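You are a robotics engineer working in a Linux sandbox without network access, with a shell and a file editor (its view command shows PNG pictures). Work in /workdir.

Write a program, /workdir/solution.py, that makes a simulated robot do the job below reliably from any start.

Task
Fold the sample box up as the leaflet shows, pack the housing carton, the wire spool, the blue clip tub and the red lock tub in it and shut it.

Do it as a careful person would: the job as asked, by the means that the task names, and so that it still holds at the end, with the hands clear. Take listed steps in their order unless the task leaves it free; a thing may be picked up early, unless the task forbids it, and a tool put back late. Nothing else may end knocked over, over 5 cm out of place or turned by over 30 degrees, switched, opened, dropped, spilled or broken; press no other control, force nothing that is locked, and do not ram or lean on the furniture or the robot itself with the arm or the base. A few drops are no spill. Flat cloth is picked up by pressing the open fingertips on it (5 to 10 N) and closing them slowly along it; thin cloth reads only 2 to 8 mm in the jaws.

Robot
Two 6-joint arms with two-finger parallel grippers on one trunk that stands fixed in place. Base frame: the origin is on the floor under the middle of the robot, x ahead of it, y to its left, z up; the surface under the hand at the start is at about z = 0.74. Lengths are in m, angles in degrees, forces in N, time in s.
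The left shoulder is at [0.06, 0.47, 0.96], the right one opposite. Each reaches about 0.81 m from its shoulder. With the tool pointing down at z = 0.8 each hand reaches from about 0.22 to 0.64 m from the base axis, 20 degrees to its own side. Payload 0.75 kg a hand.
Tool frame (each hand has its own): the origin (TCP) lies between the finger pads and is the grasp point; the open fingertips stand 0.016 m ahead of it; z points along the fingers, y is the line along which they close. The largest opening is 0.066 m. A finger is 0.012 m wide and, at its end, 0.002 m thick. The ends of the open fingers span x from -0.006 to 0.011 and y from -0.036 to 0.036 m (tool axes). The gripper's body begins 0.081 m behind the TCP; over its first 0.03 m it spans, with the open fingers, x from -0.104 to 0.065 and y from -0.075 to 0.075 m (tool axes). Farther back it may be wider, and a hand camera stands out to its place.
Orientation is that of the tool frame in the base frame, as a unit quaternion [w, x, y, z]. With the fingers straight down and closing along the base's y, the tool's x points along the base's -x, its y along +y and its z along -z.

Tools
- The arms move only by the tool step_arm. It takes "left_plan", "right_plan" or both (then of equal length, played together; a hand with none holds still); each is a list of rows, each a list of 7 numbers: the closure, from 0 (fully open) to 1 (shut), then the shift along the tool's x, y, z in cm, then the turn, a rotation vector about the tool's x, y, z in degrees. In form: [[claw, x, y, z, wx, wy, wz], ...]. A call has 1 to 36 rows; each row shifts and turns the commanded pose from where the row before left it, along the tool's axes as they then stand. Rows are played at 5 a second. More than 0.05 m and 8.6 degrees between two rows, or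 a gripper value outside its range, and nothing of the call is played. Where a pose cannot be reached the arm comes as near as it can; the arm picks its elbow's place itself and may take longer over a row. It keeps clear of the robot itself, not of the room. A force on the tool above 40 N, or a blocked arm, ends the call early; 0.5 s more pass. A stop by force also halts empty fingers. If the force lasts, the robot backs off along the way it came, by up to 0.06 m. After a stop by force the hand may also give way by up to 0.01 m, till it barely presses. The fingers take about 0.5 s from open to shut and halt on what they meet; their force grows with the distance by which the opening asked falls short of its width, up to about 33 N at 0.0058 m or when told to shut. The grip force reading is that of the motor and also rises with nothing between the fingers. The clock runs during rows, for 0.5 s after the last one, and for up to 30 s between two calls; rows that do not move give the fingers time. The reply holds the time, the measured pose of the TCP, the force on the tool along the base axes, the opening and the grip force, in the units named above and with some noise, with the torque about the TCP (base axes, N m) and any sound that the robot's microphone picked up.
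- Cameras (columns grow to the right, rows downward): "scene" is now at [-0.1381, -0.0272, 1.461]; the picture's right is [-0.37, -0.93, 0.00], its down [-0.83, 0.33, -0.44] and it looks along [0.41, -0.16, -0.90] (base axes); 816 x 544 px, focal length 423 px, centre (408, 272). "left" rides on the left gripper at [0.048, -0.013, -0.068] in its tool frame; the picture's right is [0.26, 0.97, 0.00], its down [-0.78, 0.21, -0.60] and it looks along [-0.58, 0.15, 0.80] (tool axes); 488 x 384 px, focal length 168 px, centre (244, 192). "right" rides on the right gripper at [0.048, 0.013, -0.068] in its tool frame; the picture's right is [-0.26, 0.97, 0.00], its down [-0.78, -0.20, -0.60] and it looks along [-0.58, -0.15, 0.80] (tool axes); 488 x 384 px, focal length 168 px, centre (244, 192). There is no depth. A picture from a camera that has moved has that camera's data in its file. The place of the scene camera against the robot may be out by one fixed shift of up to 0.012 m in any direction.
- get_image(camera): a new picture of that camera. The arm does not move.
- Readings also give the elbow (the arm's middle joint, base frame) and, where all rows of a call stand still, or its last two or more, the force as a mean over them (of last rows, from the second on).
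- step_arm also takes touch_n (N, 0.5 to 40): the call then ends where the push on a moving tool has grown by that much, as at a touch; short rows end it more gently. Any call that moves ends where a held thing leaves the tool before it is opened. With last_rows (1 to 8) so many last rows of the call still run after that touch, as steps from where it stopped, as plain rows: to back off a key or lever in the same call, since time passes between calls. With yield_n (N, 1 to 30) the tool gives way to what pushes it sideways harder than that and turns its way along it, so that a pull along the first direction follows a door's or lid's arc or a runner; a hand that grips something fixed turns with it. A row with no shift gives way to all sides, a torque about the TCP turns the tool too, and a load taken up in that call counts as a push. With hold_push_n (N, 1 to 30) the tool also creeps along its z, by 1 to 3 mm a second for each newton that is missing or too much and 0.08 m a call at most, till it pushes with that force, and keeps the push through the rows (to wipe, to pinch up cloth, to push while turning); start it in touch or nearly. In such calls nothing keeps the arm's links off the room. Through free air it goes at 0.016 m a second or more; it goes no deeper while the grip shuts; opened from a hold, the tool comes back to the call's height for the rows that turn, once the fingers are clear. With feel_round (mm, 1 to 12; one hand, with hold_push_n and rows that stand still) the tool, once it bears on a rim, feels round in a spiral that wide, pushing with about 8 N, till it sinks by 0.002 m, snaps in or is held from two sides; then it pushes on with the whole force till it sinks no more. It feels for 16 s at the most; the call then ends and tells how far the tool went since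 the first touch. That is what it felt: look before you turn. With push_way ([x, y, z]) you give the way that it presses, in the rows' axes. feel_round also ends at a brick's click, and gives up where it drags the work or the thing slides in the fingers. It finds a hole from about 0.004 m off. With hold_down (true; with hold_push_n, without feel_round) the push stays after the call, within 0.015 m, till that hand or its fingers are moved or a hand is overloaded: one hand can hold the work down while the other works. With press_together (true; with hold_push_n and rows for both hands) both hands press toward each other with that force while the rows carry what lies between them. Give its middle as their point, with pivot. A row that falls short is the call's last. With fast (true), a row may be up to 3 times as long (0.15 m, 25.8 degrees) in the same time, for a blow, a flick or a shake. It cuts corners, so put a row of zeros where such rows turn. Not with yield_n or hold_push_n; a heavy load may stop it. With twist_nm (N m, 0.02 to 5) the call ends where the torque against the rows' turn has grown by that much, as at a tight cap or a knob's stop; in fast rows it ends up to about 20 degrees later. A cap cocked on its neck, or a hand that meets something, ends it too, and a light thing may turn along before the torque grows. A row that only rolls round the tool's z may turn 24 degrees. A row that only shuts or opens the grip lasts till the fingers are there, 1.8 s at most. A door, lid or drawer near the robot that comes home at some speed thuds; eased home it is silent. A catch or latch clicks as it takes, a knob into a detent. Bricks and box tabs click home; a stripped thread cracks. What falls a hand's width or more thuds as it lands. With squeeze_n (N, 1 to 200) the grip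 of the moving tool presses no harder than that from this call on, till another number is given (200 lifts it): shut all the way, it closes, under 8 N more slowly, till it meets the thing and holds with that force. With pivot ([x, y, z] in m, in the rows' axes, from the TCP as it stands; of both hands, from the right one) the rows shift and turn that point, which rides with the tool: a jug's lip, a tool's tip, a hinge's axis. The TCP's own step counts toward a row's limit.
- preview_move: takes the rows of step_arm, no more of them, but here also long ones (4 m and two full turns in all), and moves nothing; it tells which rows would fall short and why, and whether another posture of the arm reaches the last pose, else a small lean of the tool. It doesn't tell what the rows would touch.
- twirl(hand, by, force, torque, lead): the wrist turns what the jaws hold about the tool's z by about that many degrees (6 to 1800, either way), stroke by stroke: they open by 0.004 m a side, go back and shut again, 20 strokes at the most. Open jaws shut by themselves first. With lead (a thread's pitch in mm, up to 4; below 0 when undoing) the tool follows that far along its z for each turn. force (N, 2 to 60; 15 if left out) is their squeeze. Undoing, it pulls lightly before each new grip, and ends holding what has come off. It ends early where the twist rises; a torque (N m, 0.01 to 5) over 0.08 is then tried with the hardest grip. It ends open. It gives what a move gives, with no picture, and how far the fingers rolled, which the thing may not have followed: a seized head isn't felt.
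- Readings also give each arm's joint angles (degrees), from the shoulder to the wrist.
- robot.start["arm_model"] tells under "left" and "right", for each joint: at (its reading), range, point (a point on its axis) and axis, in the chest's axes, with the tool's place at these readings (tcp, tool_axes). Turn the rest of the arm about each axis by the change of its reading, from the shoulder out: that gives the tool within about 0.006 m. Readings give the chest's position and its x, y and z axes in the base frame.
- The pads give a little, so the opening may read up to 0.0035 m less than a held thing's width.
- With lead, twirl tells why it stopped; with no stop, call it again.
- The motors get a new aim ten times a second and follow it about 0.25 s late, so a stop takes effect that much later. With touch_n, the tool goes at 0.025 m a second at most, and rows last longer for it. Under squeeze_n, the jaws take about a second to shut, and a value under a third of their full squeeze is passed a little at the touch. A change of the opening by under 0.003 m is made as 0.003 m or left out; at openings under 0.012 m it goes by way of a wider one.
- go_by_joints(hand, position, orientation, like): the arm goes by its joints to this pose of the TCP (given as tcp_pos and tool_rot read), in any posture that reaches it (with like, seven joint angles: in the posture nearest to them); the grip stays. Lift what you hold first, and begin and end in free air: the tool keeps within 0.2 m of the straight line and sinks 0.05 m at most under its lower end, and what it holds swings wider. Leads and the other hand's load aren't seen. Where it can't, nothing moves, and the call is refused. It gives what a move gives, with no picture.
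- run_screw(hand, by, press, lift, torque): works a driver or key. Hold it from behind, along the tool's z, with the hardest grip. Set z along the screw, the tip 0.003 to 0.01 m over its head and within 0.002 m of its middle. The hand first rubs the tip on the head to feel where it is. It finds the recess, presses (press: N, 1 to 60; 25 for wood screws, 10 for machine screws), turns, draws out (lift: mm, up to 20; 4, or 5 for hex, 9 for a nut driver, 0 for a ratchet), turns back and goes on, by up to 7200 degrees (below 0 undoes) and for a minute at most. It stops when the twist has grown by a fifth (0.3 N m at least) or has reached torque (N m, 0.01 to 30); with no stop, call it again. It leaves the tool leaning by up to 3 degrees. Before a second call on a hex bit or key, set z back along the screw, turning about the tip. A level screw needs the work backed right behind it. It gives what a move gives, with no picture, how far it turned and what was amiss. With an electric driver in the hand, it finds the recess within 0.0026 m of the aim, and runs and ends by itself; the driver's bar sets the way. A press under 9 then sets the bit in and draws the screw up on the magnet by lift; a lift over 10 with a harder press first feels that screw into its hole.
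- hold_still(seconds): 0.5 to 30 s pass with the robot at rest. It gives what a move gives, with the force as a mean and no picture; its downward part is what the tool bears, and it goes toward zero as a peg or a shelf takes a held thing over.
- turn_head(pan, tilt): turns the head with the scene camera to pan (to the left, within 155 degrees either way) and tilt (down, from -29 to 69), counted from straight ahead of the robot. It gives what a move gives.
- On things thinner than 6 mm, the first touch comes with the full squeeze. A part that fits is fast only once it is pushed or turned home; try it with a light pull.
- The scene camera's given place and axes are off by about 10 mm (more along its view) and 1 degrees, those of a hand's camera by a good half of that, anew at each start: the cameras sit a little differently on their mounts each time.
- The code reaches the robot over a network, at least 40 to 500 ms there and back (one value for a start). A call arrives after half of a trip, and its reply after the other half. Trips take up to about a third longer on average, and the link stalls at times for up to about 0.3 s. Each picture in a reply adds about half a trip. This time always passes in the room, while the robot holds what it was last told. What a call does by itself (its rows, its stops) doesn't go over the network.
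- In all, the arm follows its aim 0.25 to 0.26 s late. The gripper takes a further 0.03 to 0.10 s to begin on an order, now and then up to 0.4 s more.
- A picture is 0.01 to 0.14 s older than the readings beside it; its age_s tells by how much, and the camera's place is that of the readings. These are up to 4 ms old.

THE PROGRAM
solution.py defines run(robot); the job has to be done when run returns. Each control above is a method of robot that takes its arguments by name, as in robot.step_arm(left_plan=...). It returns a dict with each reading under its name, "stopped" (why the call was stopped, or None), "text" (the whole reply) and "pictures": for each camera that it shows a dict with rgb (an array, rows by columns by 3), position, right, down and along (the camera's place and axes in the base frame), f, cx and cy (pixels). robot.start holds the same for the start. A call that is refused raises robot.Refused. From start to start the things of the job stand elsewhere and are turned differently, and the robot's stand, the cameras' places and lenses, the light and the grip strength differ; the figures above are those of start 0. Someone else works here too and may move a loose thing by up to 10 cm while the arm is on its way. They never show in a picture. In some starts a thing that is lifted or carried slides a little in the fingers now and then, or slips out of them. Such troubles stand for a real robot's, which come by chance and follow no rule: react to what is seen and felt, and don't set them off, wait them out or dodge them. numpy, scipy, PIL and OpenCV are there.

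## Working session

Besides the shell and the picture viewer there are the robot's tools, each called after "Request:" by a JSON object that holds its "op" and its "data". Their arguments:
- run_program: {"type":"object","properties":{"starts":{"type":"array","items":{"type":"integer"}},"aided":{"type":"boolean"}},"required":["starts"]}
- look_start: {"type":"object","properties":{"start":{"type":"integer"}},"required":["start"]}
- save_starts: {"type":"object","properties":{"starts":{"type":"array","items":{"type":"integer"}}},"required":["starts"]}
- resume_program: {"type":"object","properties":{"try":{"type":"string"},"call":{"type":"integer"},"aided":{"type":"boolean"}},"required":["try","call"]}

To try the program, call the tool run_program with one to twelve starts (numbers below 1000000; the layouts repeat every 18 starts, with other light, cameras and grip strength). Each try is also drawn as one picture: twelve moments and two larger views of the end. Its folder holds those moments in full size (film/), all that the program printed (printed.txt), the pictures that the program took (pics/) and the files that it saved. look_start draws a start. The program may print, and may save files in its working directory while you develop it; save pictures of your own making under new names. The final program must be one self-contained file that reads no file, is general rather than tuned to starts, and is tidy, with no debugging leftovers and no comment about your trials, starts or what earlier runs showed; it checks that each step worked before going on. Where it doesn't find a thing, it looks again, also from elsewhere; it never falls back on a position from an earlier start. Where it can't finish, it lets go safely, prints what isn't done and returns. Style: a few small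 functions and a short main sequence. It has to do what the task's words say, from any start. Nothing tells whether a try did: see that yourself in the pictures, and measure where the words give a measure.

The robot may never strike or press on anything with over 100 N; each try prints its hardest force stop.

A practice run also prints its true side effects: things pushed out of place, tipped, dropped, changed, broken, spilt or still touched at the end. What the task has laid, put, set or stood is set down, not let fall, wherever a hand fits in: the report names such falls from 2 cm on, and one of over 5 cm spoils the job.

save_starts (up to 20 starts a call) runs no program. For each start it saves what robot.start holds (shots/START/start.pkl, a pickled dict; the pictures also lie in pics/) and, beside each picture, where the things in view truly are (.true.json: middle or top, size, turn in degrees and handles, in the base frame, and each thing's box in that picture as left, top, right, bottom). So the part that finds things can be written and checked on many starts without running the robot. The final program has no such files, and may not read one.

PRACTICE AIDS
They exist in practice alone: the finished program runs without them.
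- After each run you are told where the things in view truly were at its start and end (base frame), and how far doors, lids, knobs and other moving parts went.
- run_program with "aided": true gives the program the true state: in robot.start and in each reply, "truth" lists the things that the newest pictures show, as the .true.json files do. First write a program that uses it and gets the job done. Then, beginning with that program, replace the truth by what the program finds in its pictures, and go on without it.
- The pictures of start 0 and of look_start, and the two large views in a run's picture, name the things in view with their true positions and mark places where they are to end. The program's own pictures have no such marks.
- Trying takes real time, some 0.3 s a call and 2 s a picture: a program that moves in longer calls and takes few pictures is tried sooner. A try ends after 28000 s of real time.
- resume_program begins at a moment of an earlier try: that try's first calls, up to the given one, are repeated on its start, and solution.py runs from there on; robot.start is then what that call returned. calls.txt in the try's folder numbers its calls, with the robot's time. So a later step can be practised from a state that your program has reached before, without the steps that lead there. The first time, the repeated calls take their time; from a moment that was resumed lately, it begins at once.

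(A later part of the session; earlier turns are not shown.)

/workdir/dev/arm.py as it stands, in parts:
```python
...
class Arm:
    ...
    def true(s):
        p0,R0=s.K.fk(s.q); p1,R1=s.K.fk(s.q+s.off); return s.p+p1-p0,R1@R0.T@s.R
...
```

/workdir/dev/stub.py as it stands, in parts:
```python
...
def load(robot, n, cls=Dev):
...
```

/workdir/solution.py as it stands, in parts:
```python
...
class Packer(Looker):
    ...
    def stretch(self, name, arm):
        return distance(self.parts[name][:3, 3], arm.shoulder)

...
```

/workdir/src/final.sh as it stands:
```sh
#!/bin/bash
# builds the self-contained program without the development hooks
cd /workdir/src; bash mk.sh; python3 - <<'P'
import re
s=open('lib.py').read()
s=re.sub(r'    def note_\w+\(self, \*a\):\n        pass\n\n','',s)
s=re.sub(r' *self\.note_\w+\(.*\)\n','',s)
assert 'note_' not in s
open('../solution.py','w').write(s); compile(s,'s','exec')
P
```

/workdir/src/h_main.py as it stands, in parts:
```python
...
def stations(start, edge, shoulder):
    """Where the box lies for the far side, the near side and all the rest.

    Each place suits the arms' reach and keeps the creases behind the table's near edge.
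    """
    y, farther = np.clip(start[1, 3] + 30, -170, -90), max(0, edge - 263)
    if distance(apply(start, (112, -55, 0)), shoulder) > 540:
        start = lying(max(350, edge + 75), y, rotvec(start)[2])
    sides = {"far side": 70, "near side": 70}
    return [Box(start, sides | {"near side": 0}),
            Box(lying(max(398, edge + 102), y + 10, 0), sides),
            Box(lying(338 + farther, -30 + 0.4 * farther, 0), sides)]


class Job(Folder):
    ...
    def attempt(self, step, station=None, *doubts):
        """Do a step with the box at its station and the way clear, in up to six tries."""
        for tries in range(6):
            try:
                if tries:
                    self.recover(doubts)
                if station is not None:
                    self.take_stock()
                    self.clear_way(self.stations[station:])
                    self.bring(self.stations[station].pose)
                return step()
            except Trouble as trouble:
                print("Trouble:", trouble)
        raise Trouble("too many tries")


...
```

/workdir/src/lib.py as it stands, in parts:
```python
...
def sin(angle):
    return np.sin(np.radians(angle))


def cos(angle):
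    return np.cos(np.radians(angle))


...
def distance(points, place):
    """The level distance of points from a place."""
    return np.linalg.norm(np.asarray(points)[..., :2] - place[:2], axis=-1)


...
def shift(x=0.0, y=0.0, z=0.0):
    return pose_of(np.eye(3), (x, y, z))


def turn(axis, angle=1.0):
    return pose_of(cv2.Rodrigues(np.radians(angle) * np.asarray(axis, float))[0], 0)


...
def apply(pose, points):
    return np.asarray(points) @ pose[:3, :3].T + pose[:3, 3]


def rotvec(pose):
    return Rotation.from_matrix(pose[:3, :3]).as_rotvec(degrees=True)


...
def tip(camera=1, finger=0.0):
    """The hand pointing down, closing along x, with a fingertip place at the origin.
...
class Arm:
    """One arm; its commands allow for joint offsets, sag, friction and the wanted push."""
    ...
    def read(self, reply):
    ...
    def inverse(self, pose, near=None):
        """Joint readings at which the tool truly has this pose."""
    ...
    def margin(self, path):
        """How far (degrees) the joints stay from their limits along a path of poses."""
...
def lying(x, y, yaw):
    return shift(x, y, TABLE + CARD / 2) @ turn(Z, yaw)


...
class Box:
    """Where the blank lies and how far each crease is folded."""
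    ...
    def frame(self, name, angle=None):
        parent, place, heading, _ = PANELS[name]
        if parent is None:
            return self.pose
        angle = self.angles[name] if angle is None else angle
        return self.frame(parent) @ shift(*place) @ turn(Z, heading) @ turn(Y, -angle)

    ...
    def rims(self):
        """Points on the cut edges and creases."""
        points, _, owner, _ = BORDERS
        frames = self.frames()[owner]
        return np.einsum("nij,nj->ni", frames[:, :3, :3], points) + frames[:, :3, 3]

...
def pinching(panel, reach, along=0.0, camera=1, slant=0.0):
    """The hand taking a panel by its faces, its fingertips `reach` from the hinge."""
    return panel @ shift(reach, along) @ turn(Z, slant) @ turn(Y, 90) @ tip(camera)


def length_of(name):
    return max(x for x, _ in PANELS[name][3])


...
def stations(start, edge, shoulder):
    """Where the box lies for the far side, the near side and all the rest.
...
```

View /workdir/runs/095_start3909/film.png

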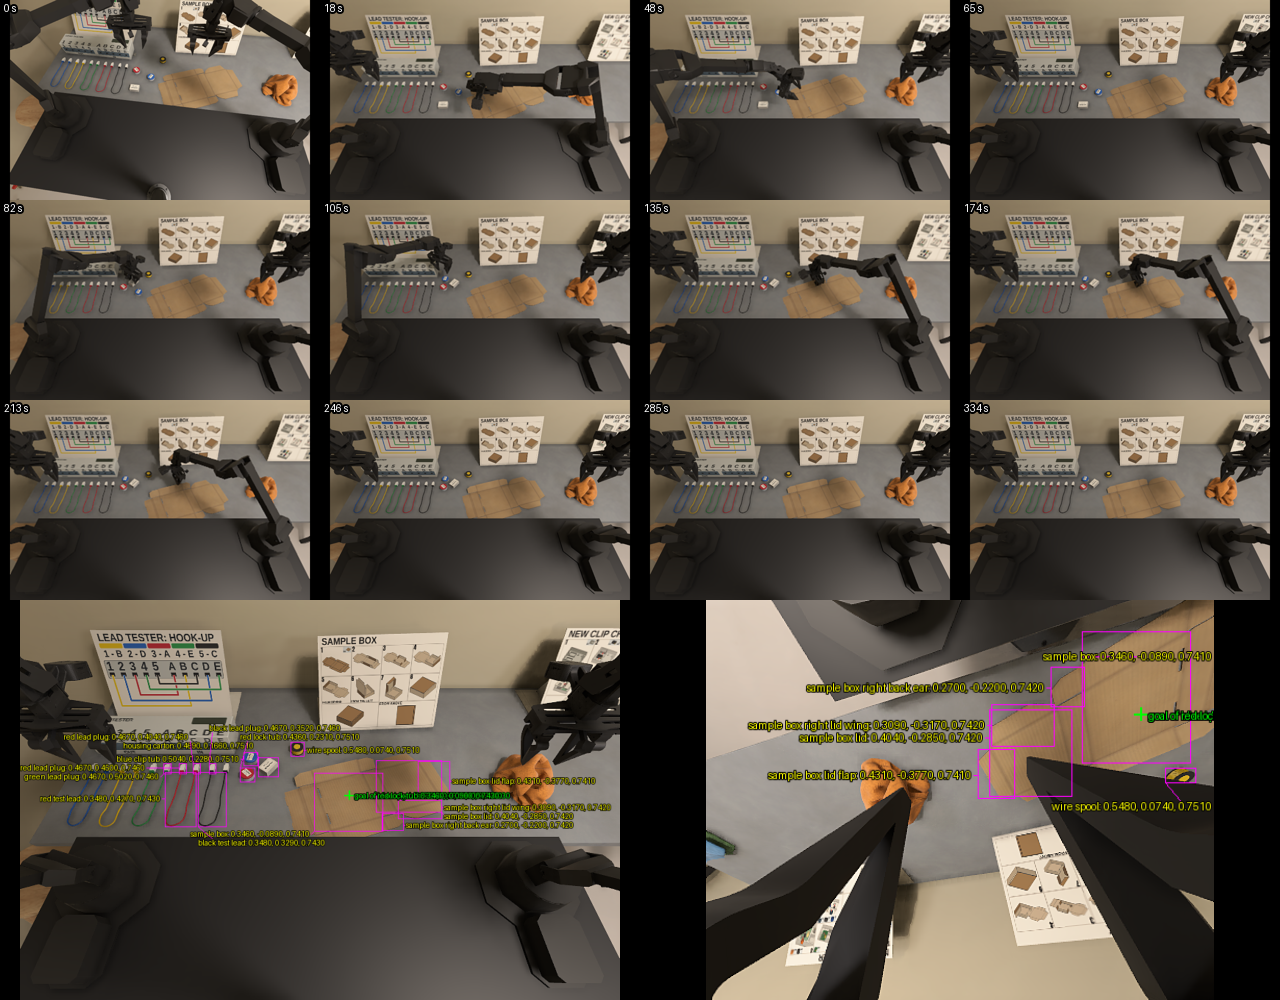

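```bash
cd /workdir && cat > /tmp/t.py <<'E'
import sys,pickle; sys.dont_write_bytecode=True; sys.path.insert(0,'/workdir/src'); sys.path.insert(0,'/workdir/dev')
from lib import *
np.set_printoptions(suppress=True,precision=1,linewidth=200)
st=pickle.load(open('/workdir/shots/3909/start.pkl','rb')); arm=Arm('right',st)
print(np.degrees(arm.limits).T, arm.shoulder)
def poses(box,name,along,camera):
    angle, length = box.angles[name], length_of(name)
    lean = np.clip(43 - angle, 0, 15)
    edge = box.frame(name) @ shift(length, along) @ turn(Y, angle + lean)
    depth = min((length * sin(angle) - 1) / cos(lean), (length - 10) * sin(angle + lean), 26)
    gap = depth * cos(angle + lean) / sin(angle + lean) + 16
    around = edge @ shift(6, 0, -depth) @ tip(camera, gap / 2)
    standing = pinching(box.frame(name, 90 - lean), length - 1 - depth, along, camera)
    return [around @ shift(z=-35),around,standing]+[pinching(box.frame(name,a),length-1-depth,along,camera) for a in (75,105,136)]
for x,y,a in [(346,-89,17),(350,-100,22),(350,-116,22),(350,-90,22)]:
    b=Box(lying(x,y,a),{'far side':27}); print(x,y,a,distance(apply(b.pose,(112,-55,0)),arm.shoulder))
    for p in poses(b,'far side',-55,-1):
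        try: print('  ',np.degrees(arm.inverse(p)),round(arm.margin([p])))
        except Trouble as e: print('  ',e,p[:3,3])
E
python3 /tmp/t.py; (python3 dev/replay2.py 095_start3909 3909 70) 2>&1 | tail -20 | cut -c1-200
```

```text
[[-175. -104.    2. -175. -105. -175.]
 [ 175.   70.  178.  175.  126.  175.]] [  60.2 -470.2  911.8]
346 -89 17 545.7499657161775
   the right hand cannot reach its place [ 478.7 -102.4  795.3]
   [ 39.6  69.2  31.6   5.7  93.1 -67.8] 1
   [ 40.3  61.1  44.2   5.8  88.6 -67.6] 9
   [ 40.3  61.1  44.2   5.8  88.6 -67.6] 9
   [ 46.3  38.2  89.7 -11.6  39.5 -52.6] 32
   [  54.6   36.   113.6 -107.7   27.5   47.9] 34
350 -100 22 549.5803037345074
   the right hand cannot reach its place [ 483.4 -101.8  795.3]
   the right hand cannot reach its place [ 475.  -105.2  761.5]
   [ 40.2  62.7  40.9   4.6  90.7 -72.3] 7
   [ 40.2  62.7  40.9   4.6  90.7 -72.3] 7
   [ 45.   38.2  89.8  -9.4  38.5 -60.4] 32
   [  51.7   35.3  115.3 -119.6   24.3   53.6] 35
350 -116 22 539.2006711848088
   [ 38.3  68.7  26.    4.2  99.6 -73.6] 1
   [ 38.5  66.9  36.3   4.2  91.2 -74. ] 3
   [ 39.   59.3  47.6   4.3  87.4 -73.8] 11
   [ 39.   59.3  47.6   4.3  87.4 -73.8] 11
   [ 43.6  36.6  93.1  -9.2  36.8 -61.7] 33
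   [  50.1   34.2  118.2 -125.2   24.6   58.2] 36
350 -90 22 556.2029546686548
   the right hand cannot reach its place [483.4 -91.8 795.3]
   the right hand cannot reach its place [475.  -95.2 761.5]
   [ 41.   65.3  35.6   4.8  93.3 -71.4] 5
   [ 41.   65.3  35.6   4.8  93.3 -71.4] 5
   [ 45.9  39.3  87.6  -9.5  39.7 -59.6] 31
   [  52.7   36.1  113.4 -116.1   24.2   50.6] 34
70 ['see', 'slide', 'bring'] True 0.89 [ 354.5 -113.9  741.6] [ 0.   0.1 22.3] {}
77 ['see', 'fold_side', '<lambda>'] True 0.92 [353.3 -91.6 741.6] [ 0.1  0.  22.4] {}
89 ['see', 'flip', 'fold_side'] True 0.89 [348.9 -90.9 741.8] [ 0.1  0.  20.4] {'fs': 10}
99 ['see', 'flip', 'fold_side'] True 0.87 [345.4 -89.3 741.4] [ 0.1 -0.  18.4] {'fs': 25}
107 ['see', 'flip', 'fold_side'] True 0.88 [342.1 -91.1 741.7] [ 0.   0.  17.7] {'fs': 27}
Trouble: the right hand cannot reach its place
114 ['see', 'inspect', 'recover'] True 0.92 [341.6 -91.3 742. ] [ 0.  -0.  17.7] {'fs': 29}
119 ['see', 'fold_side', '<lambda>'] True 0.88 [342.  -91.7 741.3] [ 0.1  0.  17.6] {'fs': 28}
end AssertionError(('/workdir/runs/095_start3909/pics/126_scene.png', 'right'))
left [-0.2 -0.5  0.2  0.9 -0.9  2.3] [-1.3 -2.7 -4.3  0.2  0.3 -0. ]
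right [-0.  -0.   0.2  1.4 -2.  -1.2] [ 0.1 -2.9 10.2 -0.1 -1.1  0.2]
```

```bash
cd /workdir && cat > /tmp/t2.py <<'E'
exec(open('/tmp/t.py').read().split("for x,y,a in")[0])
import json,glob
from scipy.spatial import cKDTree
for n in range(18):
    d=json.load(open(f'/workdir/shots/{n}/pics/000_scene.true.json')); T=d if isinstance(d,list) else d['things']
    b=[x for x in T if x['name']=='sample box'][0]; start=lying(b['centre'][0]*1e3,b['centre'][1]*1e3,b['yaw']+180)
    lead=[x['centre'] for x in T if x['name']=='black test lead']
    ts=[x['centre'] for x in T if 'shirt' in x['name']]
    if not lead and ts: lead=[(ts[0][0]-.063,ts[0][1]+.978)]
    lx,ly=(1e3*lead[0][0],1e3*lead[0][1]) if lead else (np.nan,np.nan)
    edge=lx-85 if lead else 263
    S=stations(start,edge,arm.shoulder)[0].pose
    f=lambda p:distance(apply(p,(112,-55,0)),arm.shoulder)
    m=arm.margin(poses(Box(S,{'far side':27}),'far side',-55,-1))
    print(n,start[:2,3].round(),round(rotvec(start)[2]),'d',round(f(start)),'edge',round(edge),'->',S[:2,3].round(),'d',round(f(S)),'margin',round(m,1),'lid end y',round(Box(S).rims()[:,1].min()),'shirt from',round(ly-978+96) if lead else None)
E
python3 /tmp/t2.py; grep -h "stations" runs/07[5-9]*/out.txt | head -20
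```

```text
[[-175. -104.    2. -175. -105. -175.]
 [ 175.   70.  178.  175.  126.  175.]] [  60.2 -470.2  911.8]
0 [ 339. -216.] 13 d 460 edge 263 -> [ 339. -216.] d 460 margin 22.6 lid end y -542 shirt from -653
1 [ 337. -103.] 8 d 514 edge 263 -> [ 337. -103.] d 514 margin 12.4 lid end y -429 shirt from -553
2 [ 500. -327.] -41 d 489 edge 363 -> [ 500. -327.] d 489 margin 19.1 lid end y -610 shirt from -653
3 [ 350. -116.] 22 d 539 edge 263 -> [ 350. -116.] d 539 margin 1.3 lid end y -437 shirt from -553
4 [ 421. -126.] -21 d 512 edge 263 -> [ 421. -126.] d 512 margin 15.1 lid end y -448 shirt from None
5 [ 419. -222.] -15 d 482 edge 263 -> [ 419. -222.] d 482 margin 19.5 lid end y -548 shirt from -553
6 [ 395. -155.] 27 d 558 edge 313 -> [ 388. -125.] d 570 margin -1.0 lid end y -439 shirt from -503
7 [ 517. -185.] 0 d 614 edge 263 -> [ 350. -155.] d 479 margin 20.0 lid end y -476 shirt from -553
8 [437. -83.] -24 d 542 edge 263 -> [350. -90.] d 466 margin 25.1 lid end y -408 shirt from None
9 [ 444. -294.] -35 d 449 edge 213 -> [ 444. -294.] d 449 margin 26.0 lid end y -592 shirt from -603
10 [303. -68.] 21 d 536 edge 263 -> [303. -68.] d 536 margin 4.5 lid end y -390 shirt from None
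11 [ 380. -273.] -31 d 398 edge 213 -> [ 380. -273.] d 398 margin 33.4 lid end y -580 shirt from -603
12 [366.  -6.] 1 d 587 edge 263 -> [350. -90.] d 519 margin 11.9 lid end y -412 shirt from None
13 [ 341. -224.] -18 d 403 edge 263 -> [ 341. -224.] d 403 margin 32.5 lid end y -548 shirt from -603
14 [ 377. -211.] -35 d 406 edge 263 -> [ 377. -211.] d 406 margin 33.4 lid end y -509 shirt from -603
15 [397. -85.] -26 d 503 edge 313 -> [397. -85.] d 503 margin 18.5 lid end y -400 shirt from -453
16 [ 439. -238.] 1 d 523 edge 313 -> [ 439. -238.] d 523 margin 8.7 lid end y -560 shirt from -653
17 [405. -88.] 13 d 585 edge 263 -> [350. -90.] d 541 margin 2.1 lid end y -416 shirt from None
33 stations 340,-217 398,-160 338,-30
33 stations 377,-208 398,-160 338,-30
31 stations 509,-320 412,-160 385,-11
33 stations 377,-208 398,-160 338,-30
31 stations 509,-320 412,-160 385,-11
33 stations 350,-152 398,-142 338,-30
33 stations 335,-214 398,-160 338,-30
33 stations 443,-236 398,-160 340,-29
39 stations 444,-293 398,-160 338,-30
33 stations 350,-90 398,-80 338,-30
33 stations 336,-98 398,-80 338,-30
33 stations 395,-85 398,-80 338,-30
```

```bash
cd /workdir && python3 - <<'E'
import json,glob
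seen={}
for f in glob.glob('shots/*/pics/*.true.json')+glob.glob('runs/*/pics/*.true.json'):
    try: n=int(f.split('/')[1].split('start')[-1])%18
    except: continue
    d=json.load(open(f)); T=d if isinstance(d,list) else d['things']
    for x in T:
        if 'shirt' in x['name']: seen[n]=x['centre'][:2]
        elif x['name']=='black test lead': seen.setdefault(n,[round(x['centre'][0]+.063,3),round(x['centre'][1]-.978,3)])
print(sorted(seen.items()))
E
for r in 095_start3600 095_start3818 090_start2825; do echo $r; ls runs/$r/pics | grep png | sed 's/.png//; s/_scene/S/; s/_left/l/; s/_right/r/' | tr '\n' ' '; echo; done; awk '{printf "%s:%.1f:%s ", $1,$2-t,substr($4,1,2); t=$2}' runs/095_start3600/calls.txt | cut -c700-2900; echo; awk '{printf "%s:%.1f:%s ", $1,$2-t,substr($4,1,2); t=$2}' runs/095_start3818/calls.txt | tail -c 750
```

```text
[(0, [0.411, -0.749]), (1, [0.411, -0.649]), (2, [0.511, -0.749]), (3, [0.411, -0.649]), (5, [0.411, -0.649]), (6, [0.461, -0.599]), (7, [0.411, -0.649]), (9, [0.361, -0.699]), (11, [0.361, -0.699]), (13, [0.411, -0.699]), (14, [0.411, -0.699]), (15, [0.461, -0.549]), (16, [0.461, -0.749])]
095_start3600
000l 000r 000S 004S 007r 009r 012r 014r 017r 019r 023l 025l 028l 031l 033l 036l 038S 039S 040S 041S 044l 055l 066l 078r 090r 101r 111r 119r 128r 130S 133r 143r 153r 162r 171r 179r 181S 182S 184r 186r 188r 190r 194l 196l 198l 200l 203S 204S 207l 211r 219r 222r 230r 233r 240r 243r 250r 254S 257r 261l 268l 271l 278l 282S 286r 293r 298r 315S 317l 319S 323r 335S 337l 339S 343r 362l 366S 368l 371l 381r 386r 394r 399r 403r 411r 414r 423r 430S 432l 435l 441l 444l 450l 455r 462r 466l 472l 474S 476l 498r 
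095_start3818
000l 000r 000S 004S 007r 009r 012r 014r 017r 019r 023l 026l 028l 031l 033l 036S 037S 038S 039S 042l 053l 064l 075r 087r 098r 107r 116r 124r 127S 130r 140r 150r 158r 160S 161S 163r 165r 167r 169r 173l 175l 177l 179l 182S 183S 186l 190r 198r 201r 209r 213r 220r 223r 230r 234S 237r 241l 248l 251l 258l 262S 266r 273r 278r 298l 302S 304l 307l 318r 322r 331r 336r 339r 348r 351r 359r 367S 369l 372l 378l 381l 388l 391l 397l 401r 409r 411S 413l 428S 430r 432S 434l 456r 
090_start2825
000l 000r 000S 004S 007r 009r 012r 014r 017r 019r 023l 026l 028l 031l 033l 036l 038S 039S 040S 041S 045l 056r 061S 064r 076r 088r 098r 106r 109S 112r 123r 132r 140r 142S 143S 145r 147r 149r 152r 155l 157l 160l 162l 164S 165S 168l 172r 180r 183r 192r 195r 202r 205r 212r 216S 219r 223l 230l 233l 240l 244S 248r 256r 260r 281l 286S 288l 291l 302r 306r 315r 320r 323r 332r 335r 344r 351S 353l 356l 362l 365l 372l 375l 381l 384l 391l 393S 395l 417r 
e 72:2.4:st 73:6.1:st 74:1.2:st 75:1.8:st 76:1.5:st 77:1.6:st 78:1.8:st 79:2.5:st 80:0.1:ge 81:2.5:st 82:6.6:st 83:1.7:st 84:1.9:st 85:1.4:st 86:1.3:st 87:3.2:st 88:0.2:ge 89:2.9:st 90:6.1:st 91:1.7:st 92:1.3:st 93:1.2:st 94:2.7:st 95:0.1:ge 96:2.5:st 97:2.4:st 98:7.2:st 99:2.9:st 100:2.3:st 101:2.7:st 102:0.1:ge 103:2.4:go 104:0.2:ge 105:3.4:go 106:1.6:st 107:0.1:ge 108:2.5:st 109:6.0:st 110:1.8:st 111:1.7:st 112:1.8:st 113:1.5:st 114:1.2:st 115:2.5:st 116:0.1:ge 117:2.6:st 118:6.0:st 119:1.2:st 120:1.5:st 121:1.2:st 122:1.3:st 123:3.0:st 124:0.1:ge 125:2.5:st 126:6.1:st 127:1.2:st 128:1.3:st 129:1.2:st 130:1.3:st 131:2.9:st 132:0.1:ge 133:3.0:st 134:6.0:st 135:1.8:st 136:1.2:st 137:1.3:st 138:1.3:st 139:2.8:st 140:0.1:ge 141:2.3:st 142:2.3:st 143:7.0:st 144:2.9:st 145:3.2:st 146:2.9:st 147:0.2:ge 148:2.2:go 149:0.1:ge 150:1.5:ge 151:2.7:go 152:0.1:ge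 153:3.5:go 154:0.2:ge 155:3.6:go 156:0.2:ge 157:3.4:go 158:0.1:ge 159:3.5:go 160:2.0:go 161:0.2:ge 162:3.7:go 163:0.2:ge 164:4.1:go 165:0.1:ge 166:3.6:go 167:0.1:ge 168:3.9:go 169:0.1:ge 170:1.5:ge 171:3.7:go 172:1.1:st 173:0.1:ge 174:2.6:st 175:1.9:go 176:0.9:st 177:0.1:ge 178:3.8:st 179:7.9:st 180:1.9:st 181:4.7:st 182:2.4:st 183:1.0:st 184:0.2:ge 185:1.7:go 186:0.9:st 187:0.1:ge 188:3.7:st 189:7.9:st 190:1.8:st 191:4.7:st 192:2.9:st 193:1.0:st 194:0.2:ge 195:3.5:go 196:1.4:st 197:0.2:ge 198:4.2:st 199:7.9:st 200:4.1:st 201:3.4:st 202:2.7:st 203:0.1:ge 204:2.5:go 205:1.4:st 206:0.1:ge 207:4.5:st 208:7.9:st 209:4.1:st 210:3.4:st 211:2.5:st 212:0.1:ge 213:2.1:st 214:2.4:go 215:2.2:go 216:0.1:ge 217:3.7:go 218:1.0:st 219:0.2:ge 220:2.6:st 221:2.4:go 222:1.3:st 223:0.2:ge 224:3.4:st 225:7.9:st 226:3.7:st 227:3.2:st 228:2.9:st 229:0.1:ge 230:2.5:go 231:0.9:st 232:0.1:ge 233:4.3:st 234:7.9:st 235:3.7:st 236:3.2:st 237:2.5:st 238:0.1:ge 239:2.3:st 240:2.1:go 241:2.4:go 242:0.1:ge 243:3.6:go 244:2.0:go 245:1.4:st 246:0.1:ge 247:3.6:st 248:2.4:st 249:2.1:st 250:2.7:st 251:5.5:st 252:2.4:st 253:0.1:ge 254:1.3:go 255:2.7:go 256:1.0:st 257:0.2:ge 258:2.6:st 259:5.1:st 260:2.1:st 261:1.0:st 262:1.5:st 263:1.1:st 264:1.6:st 265:1.3:st 266:1.0:st 267:0.9:st 268:2.6:st 269:1.9:st 270:1.8:st 271:2.2:go 272:2.3:go 273:0.2:ge 274:7

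o 345:0.9:st 346:0.2:ge 347:2.2:st 348:2.0:st 349:5.4:st 350:1.7:st 351:3.6:st 352:0.1:ge 353:2.4:go 354:2.1:go 355:0.8:st 356:0.1:ge 357:2.2:st 358:2.2:st 359:7.8:st 360:1.5:st 361:1.8:st 362:3.2:st 363:0.0:ge 364:2.5:go 365:0.0:ge 366:3.2:go 367:0.1:ge 368:2.0:go 369:3.0:st 370:1.9:go 371:7.8:st 372:4.4:st 373:2.1:st 374:2.0:st 375:3.6:st 376:2.0:st 377:1.7:st 378:1.8:st 379:1.8:st 380:1.9:go 381:1.9:go 382:0.1:ge 383:7.1:go 384:0.0:ge 385:4.0:go 386:0.1:ge 387:2.9:go 388:0.1:ge 389:2.0:go 390:2.6:st 391:1.7:go 392:7.8:st 393:3.0:st 394:2.2:st 395:2.0:st 396:3.5:st 397:2.0:st 398:1.8:st 399:1.7:st 400:5.6:st 401:2.0:st 402:2.0:go 403:2.2:go 404:7.8:st 405:3.4:st 406:2.1:go 407:2.4:go 408:1.4:st 409:0.1:ge 410:2.3:st 411:1.8:st 412:2.0:go 
```

View /workdir/v/a.png

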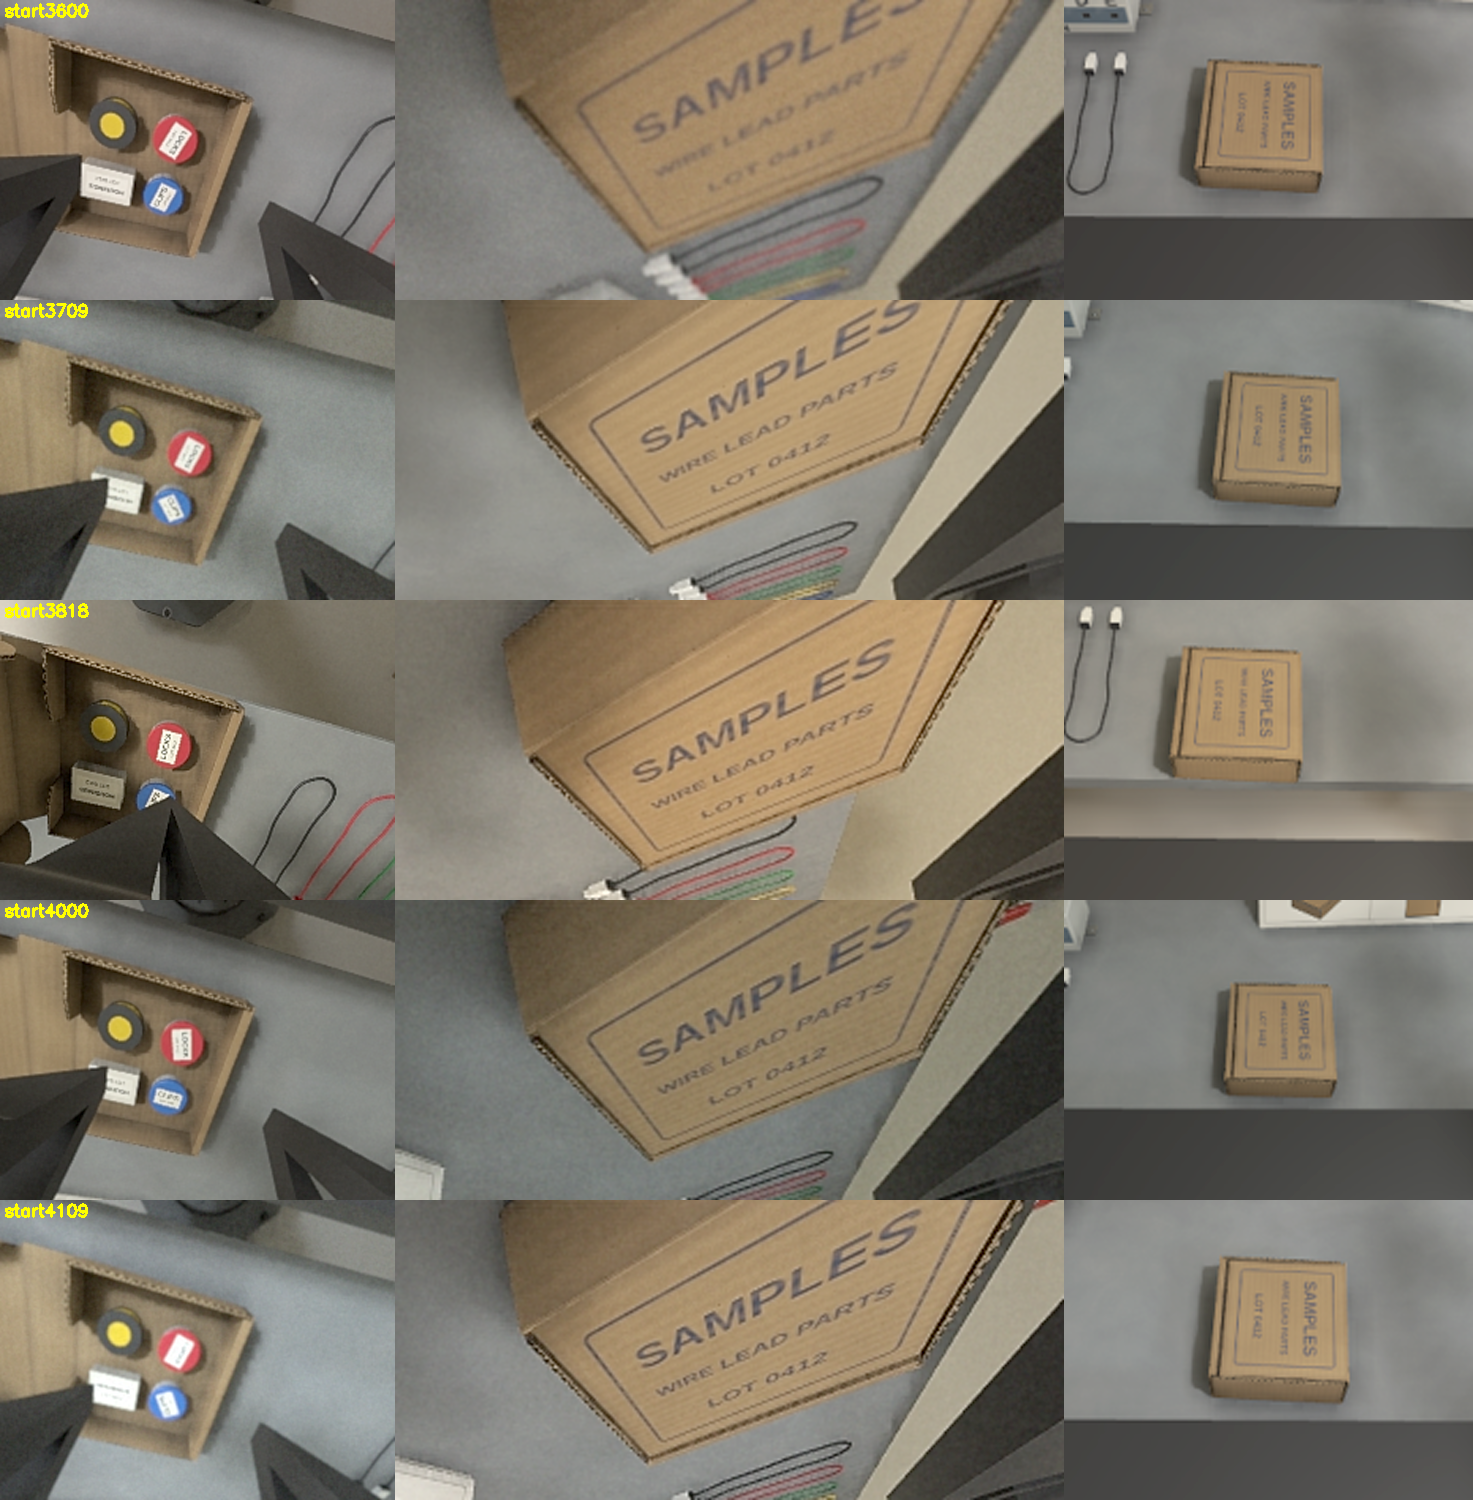

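```bash
cd /workdir && python3 - <<'E'
p='src/h_main.py'; s=open(p).read()
old=s[s.index("    y, farther = np.clip(start[1, 3] + 30"):s.index("    sides = {")]
new='''    def stretch(pose):
        return distance(apply(pose, (112, -55, 0)), shoulder)

    y, farther = np.clip(start[1, 3] + 30, -170, -90), max(0, edge - 263)
    if stretch(start) > 530:
        x = min(start[0, 3], max(350, edge + 75))
        nearer = [lying(x, y - aside, rotvec(start)[2]) for aside in range(0, 100, 5)]
        start = next((pose for pose in nearer if stretch(pose) < 518), nearer[-1])
'''
s=s.replace(old,new).replace("in up to six tries","in up to eight tries").replace("for tries in range(6):","for tries in range(8):")
open(p,'w').write(s)
E
bash src/final.sh && cp solution.py keep/v6.py && awk 'length>100' solution.py; diff keep/v5.py keep/v6.py; sed -i 's/edge=lx-85 if lead else 263/edge=lx-138 if lead else 260/' /tmp/t2.py; python3 /tmp/t2.py | tail -18
python3 - <<'E'
import cv2,numpy as np,glob
ims=[cv2.resize(cv2.imread(sorted(glob.glob(f'/workdir/runs/{r}/pics/0[34]*_scene.png'))[0])[100:330,150:816],None,fx=1.1,fy=1.1) for r in ('090_start2825','081_start910','085_start1200','085_start1806') if glob.glob(f'/workdir/runs/{r}')]
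cv2.imwrite('/workdir/v/a.png',np.vstack(ims))
E
```

```text
1736a1737,1739
>     def stretch(pose):
>         return distance(apply(pose, (112, -55, 0)), shoulder)
> 
1738,1739c1741,1744
<     if distance(apply(start, (112, -55, 0)), shoulder) > 540:
<         start = lying(max(350, edge + 75), y, rotvec(start)[2])
---
>     if stretch(start) > 530:
>         x = min(start[0, 3], max(350, edge + 75))
>         nearer = [lying(x, y - aside, rotvec(start)[2]) for aside in range(0, 100, 5)]
>         start = next((pose for pose in nearer if stretch(pose) < 518), nearer[-1])
1775,1776c1780,1781
<         """Do a step with the box at its station and the way clear, in up to six tries."""
<         for tries in range(6):
---
>         """Do a step with the box at its station and the way clear, in up to eight tries."""
>         for tries in range(8):
0 [ 339. -216.] 13 d 460 edge 210 -> [ 339. -216.] d 460 margin 22.6 lid end y -542 shirt from -653
1 [ 337. -103.] 8 d 514 edge 210 -> [ 337. -103.] d 514 margin 12.4 lid end y -429 shirt from -553
2 [ 500. -327.] -41 d 489 edge 310 -> [ 500. -327.] d 489 margin 19.1 lid end y -610 shirt from -653
3 [ 350. -116.] 22 d 539 edge 210 -> [ 350. -155.] d 515 margin 10.8 lid end y -476 shirt from -553
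4 [ 421. -126.] -21 d 512 edge 260 -> [ 421. -126.] d 512 margin 15.1 lid end y -448 shirt from None
5 [ 419. -222.] -15 d 482 edge 210 -> [ 419. -222.] d 482 margin 19.5 lid end y -548 shirt from -553
6 [ 395. -155.] 27 d 558 edge 260 -> [ 350. -165.] d 516 margin 10.5 lid end y -479 shirt from -503
7 [ 517. -185.] 0 d 614 edge 210 -> [ 350. -155.] d 479 margin 20.0 lid end y -476 shirt from -553
8 [437. -83.] -24 d 542 edge 260 -> [350. -90.] d 466 margin 25.1 lid end y -408 shirt from None
9 [ 444. -294.] -35 d 449 edge 160 -> [ 444. -294.] d 449 margin 26.0 lid end y -592 shirt from -603
10 [303. -68.] 21 d 536 edge 260 -> [303. -95.] d 517 margin 10.9 lid end y -417 shirt from None
11 [ 380. -273.] -31 d 398 edge 160 -> [ 380. -273.] d 398 margin 33.4 lid end y -580 shirt from -603
12 [366.  -6.] 1 d 587 edge 260 -> [350. -95.] d 516 margin 12.6 lid end y -417 shirt from None
13 [ 341. -224.] -18 d 403 edge 210 -> [ 341. -224.] d 403 margin 32.5 lid end y -548 shirt from -603
14 [ 377. -211.] -35 d 406 edge 210 -> [ 377. -211.] d 406 margin 33.4 lid end y -509 shirt from -603
15 [397. -85.] -26 d 503 edge 260 -> [397. -85.] d 503 margin 18.5 lid end y -400 shirt from -453
16 [ 439. -238.] 1 d 523 edge 260 -> [ 439. -238.] d 523 margin 8.7 lid end y -560 shirt from -653
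17 [405. -88.] 13 d 585 edge 260 -> [ 350. -130.] d 516 margin 11.1 lid end y -456 shirt from None
```

View /workdir/v/a.png

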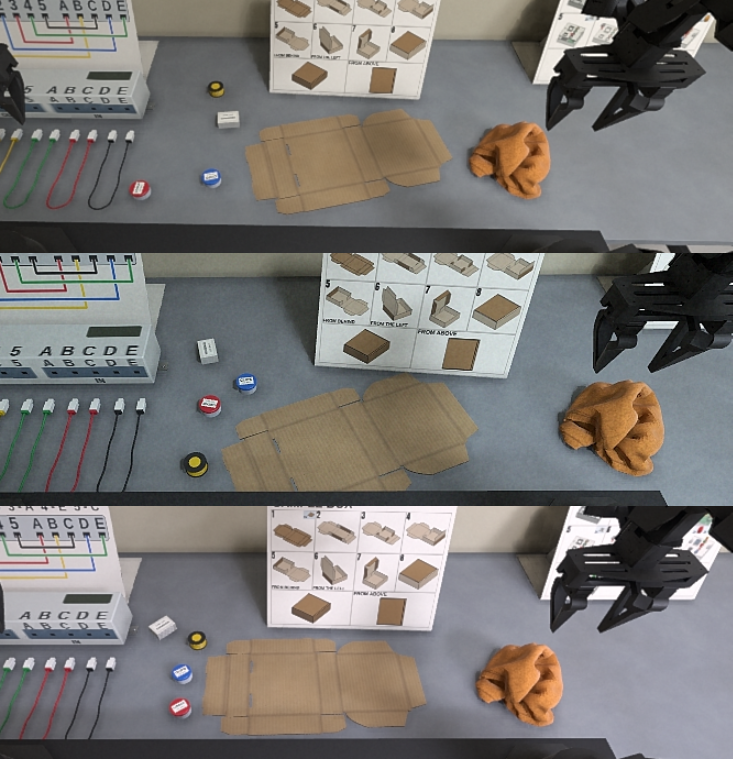

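```bash
cd /workdir && sed -i 's/x = min(start\[0, 3\], max(350, edge + 75))/x = min(start[0, 3], max(330, edge + 88))/' src/h_main.py && bash src/final.sh && cp solution.py keep/v6.py && awk 'length>100' solution.py; grep -n "edge + 88" solution.py; sed -i 's/if lead else 260/if lead else 235/' /tmp/t2.py; python3 /tmp/t2.py | tail -18 | grep -E "^(3|6|7|8|10|12|17) "; md5sum solution.py
```

```text
1742:        x = min(start[0, 3], max(330, edge + 88))
3 [ 350. -116.] 22 d 539 edge 210 -> [ 330. -130.] d 515 margin 11.1 lid end y -451 shirt from -553
6 [ 395. -155.] 27 d 558 edge 260 -> [ 348. -160.] d 517 margin 10.1 lid end y -474 shirt from -503
7 [ 517. -185.] 0 d 614 edge 210 -> [ 330. -155.] d 462 margin 23.1 lid end y -476 shirt from -553
8 [437. -83.] -24 d 542 edge 235 -> [330. -90.] d 451 margin 27.7 lid end y -408 shirt from None
10 [303. -68.] 21 d 536 edge 235 -> [303. -95.] d 517 margin 10.9 lid end y -417 shirt from None
12 [366.  -6.] 1 d 587 edge 235 -> [330. -90.] d 504 margin 15.6 lid end y -412 shirt from None
17 [405. -88.] 13 d 585 edge 235 -> [ 330. -105.] d 516 margin 11.4 lid end y -431 shirt from None
54f296caa24bb5d31fa7d5c2626a6722  solution.py
```

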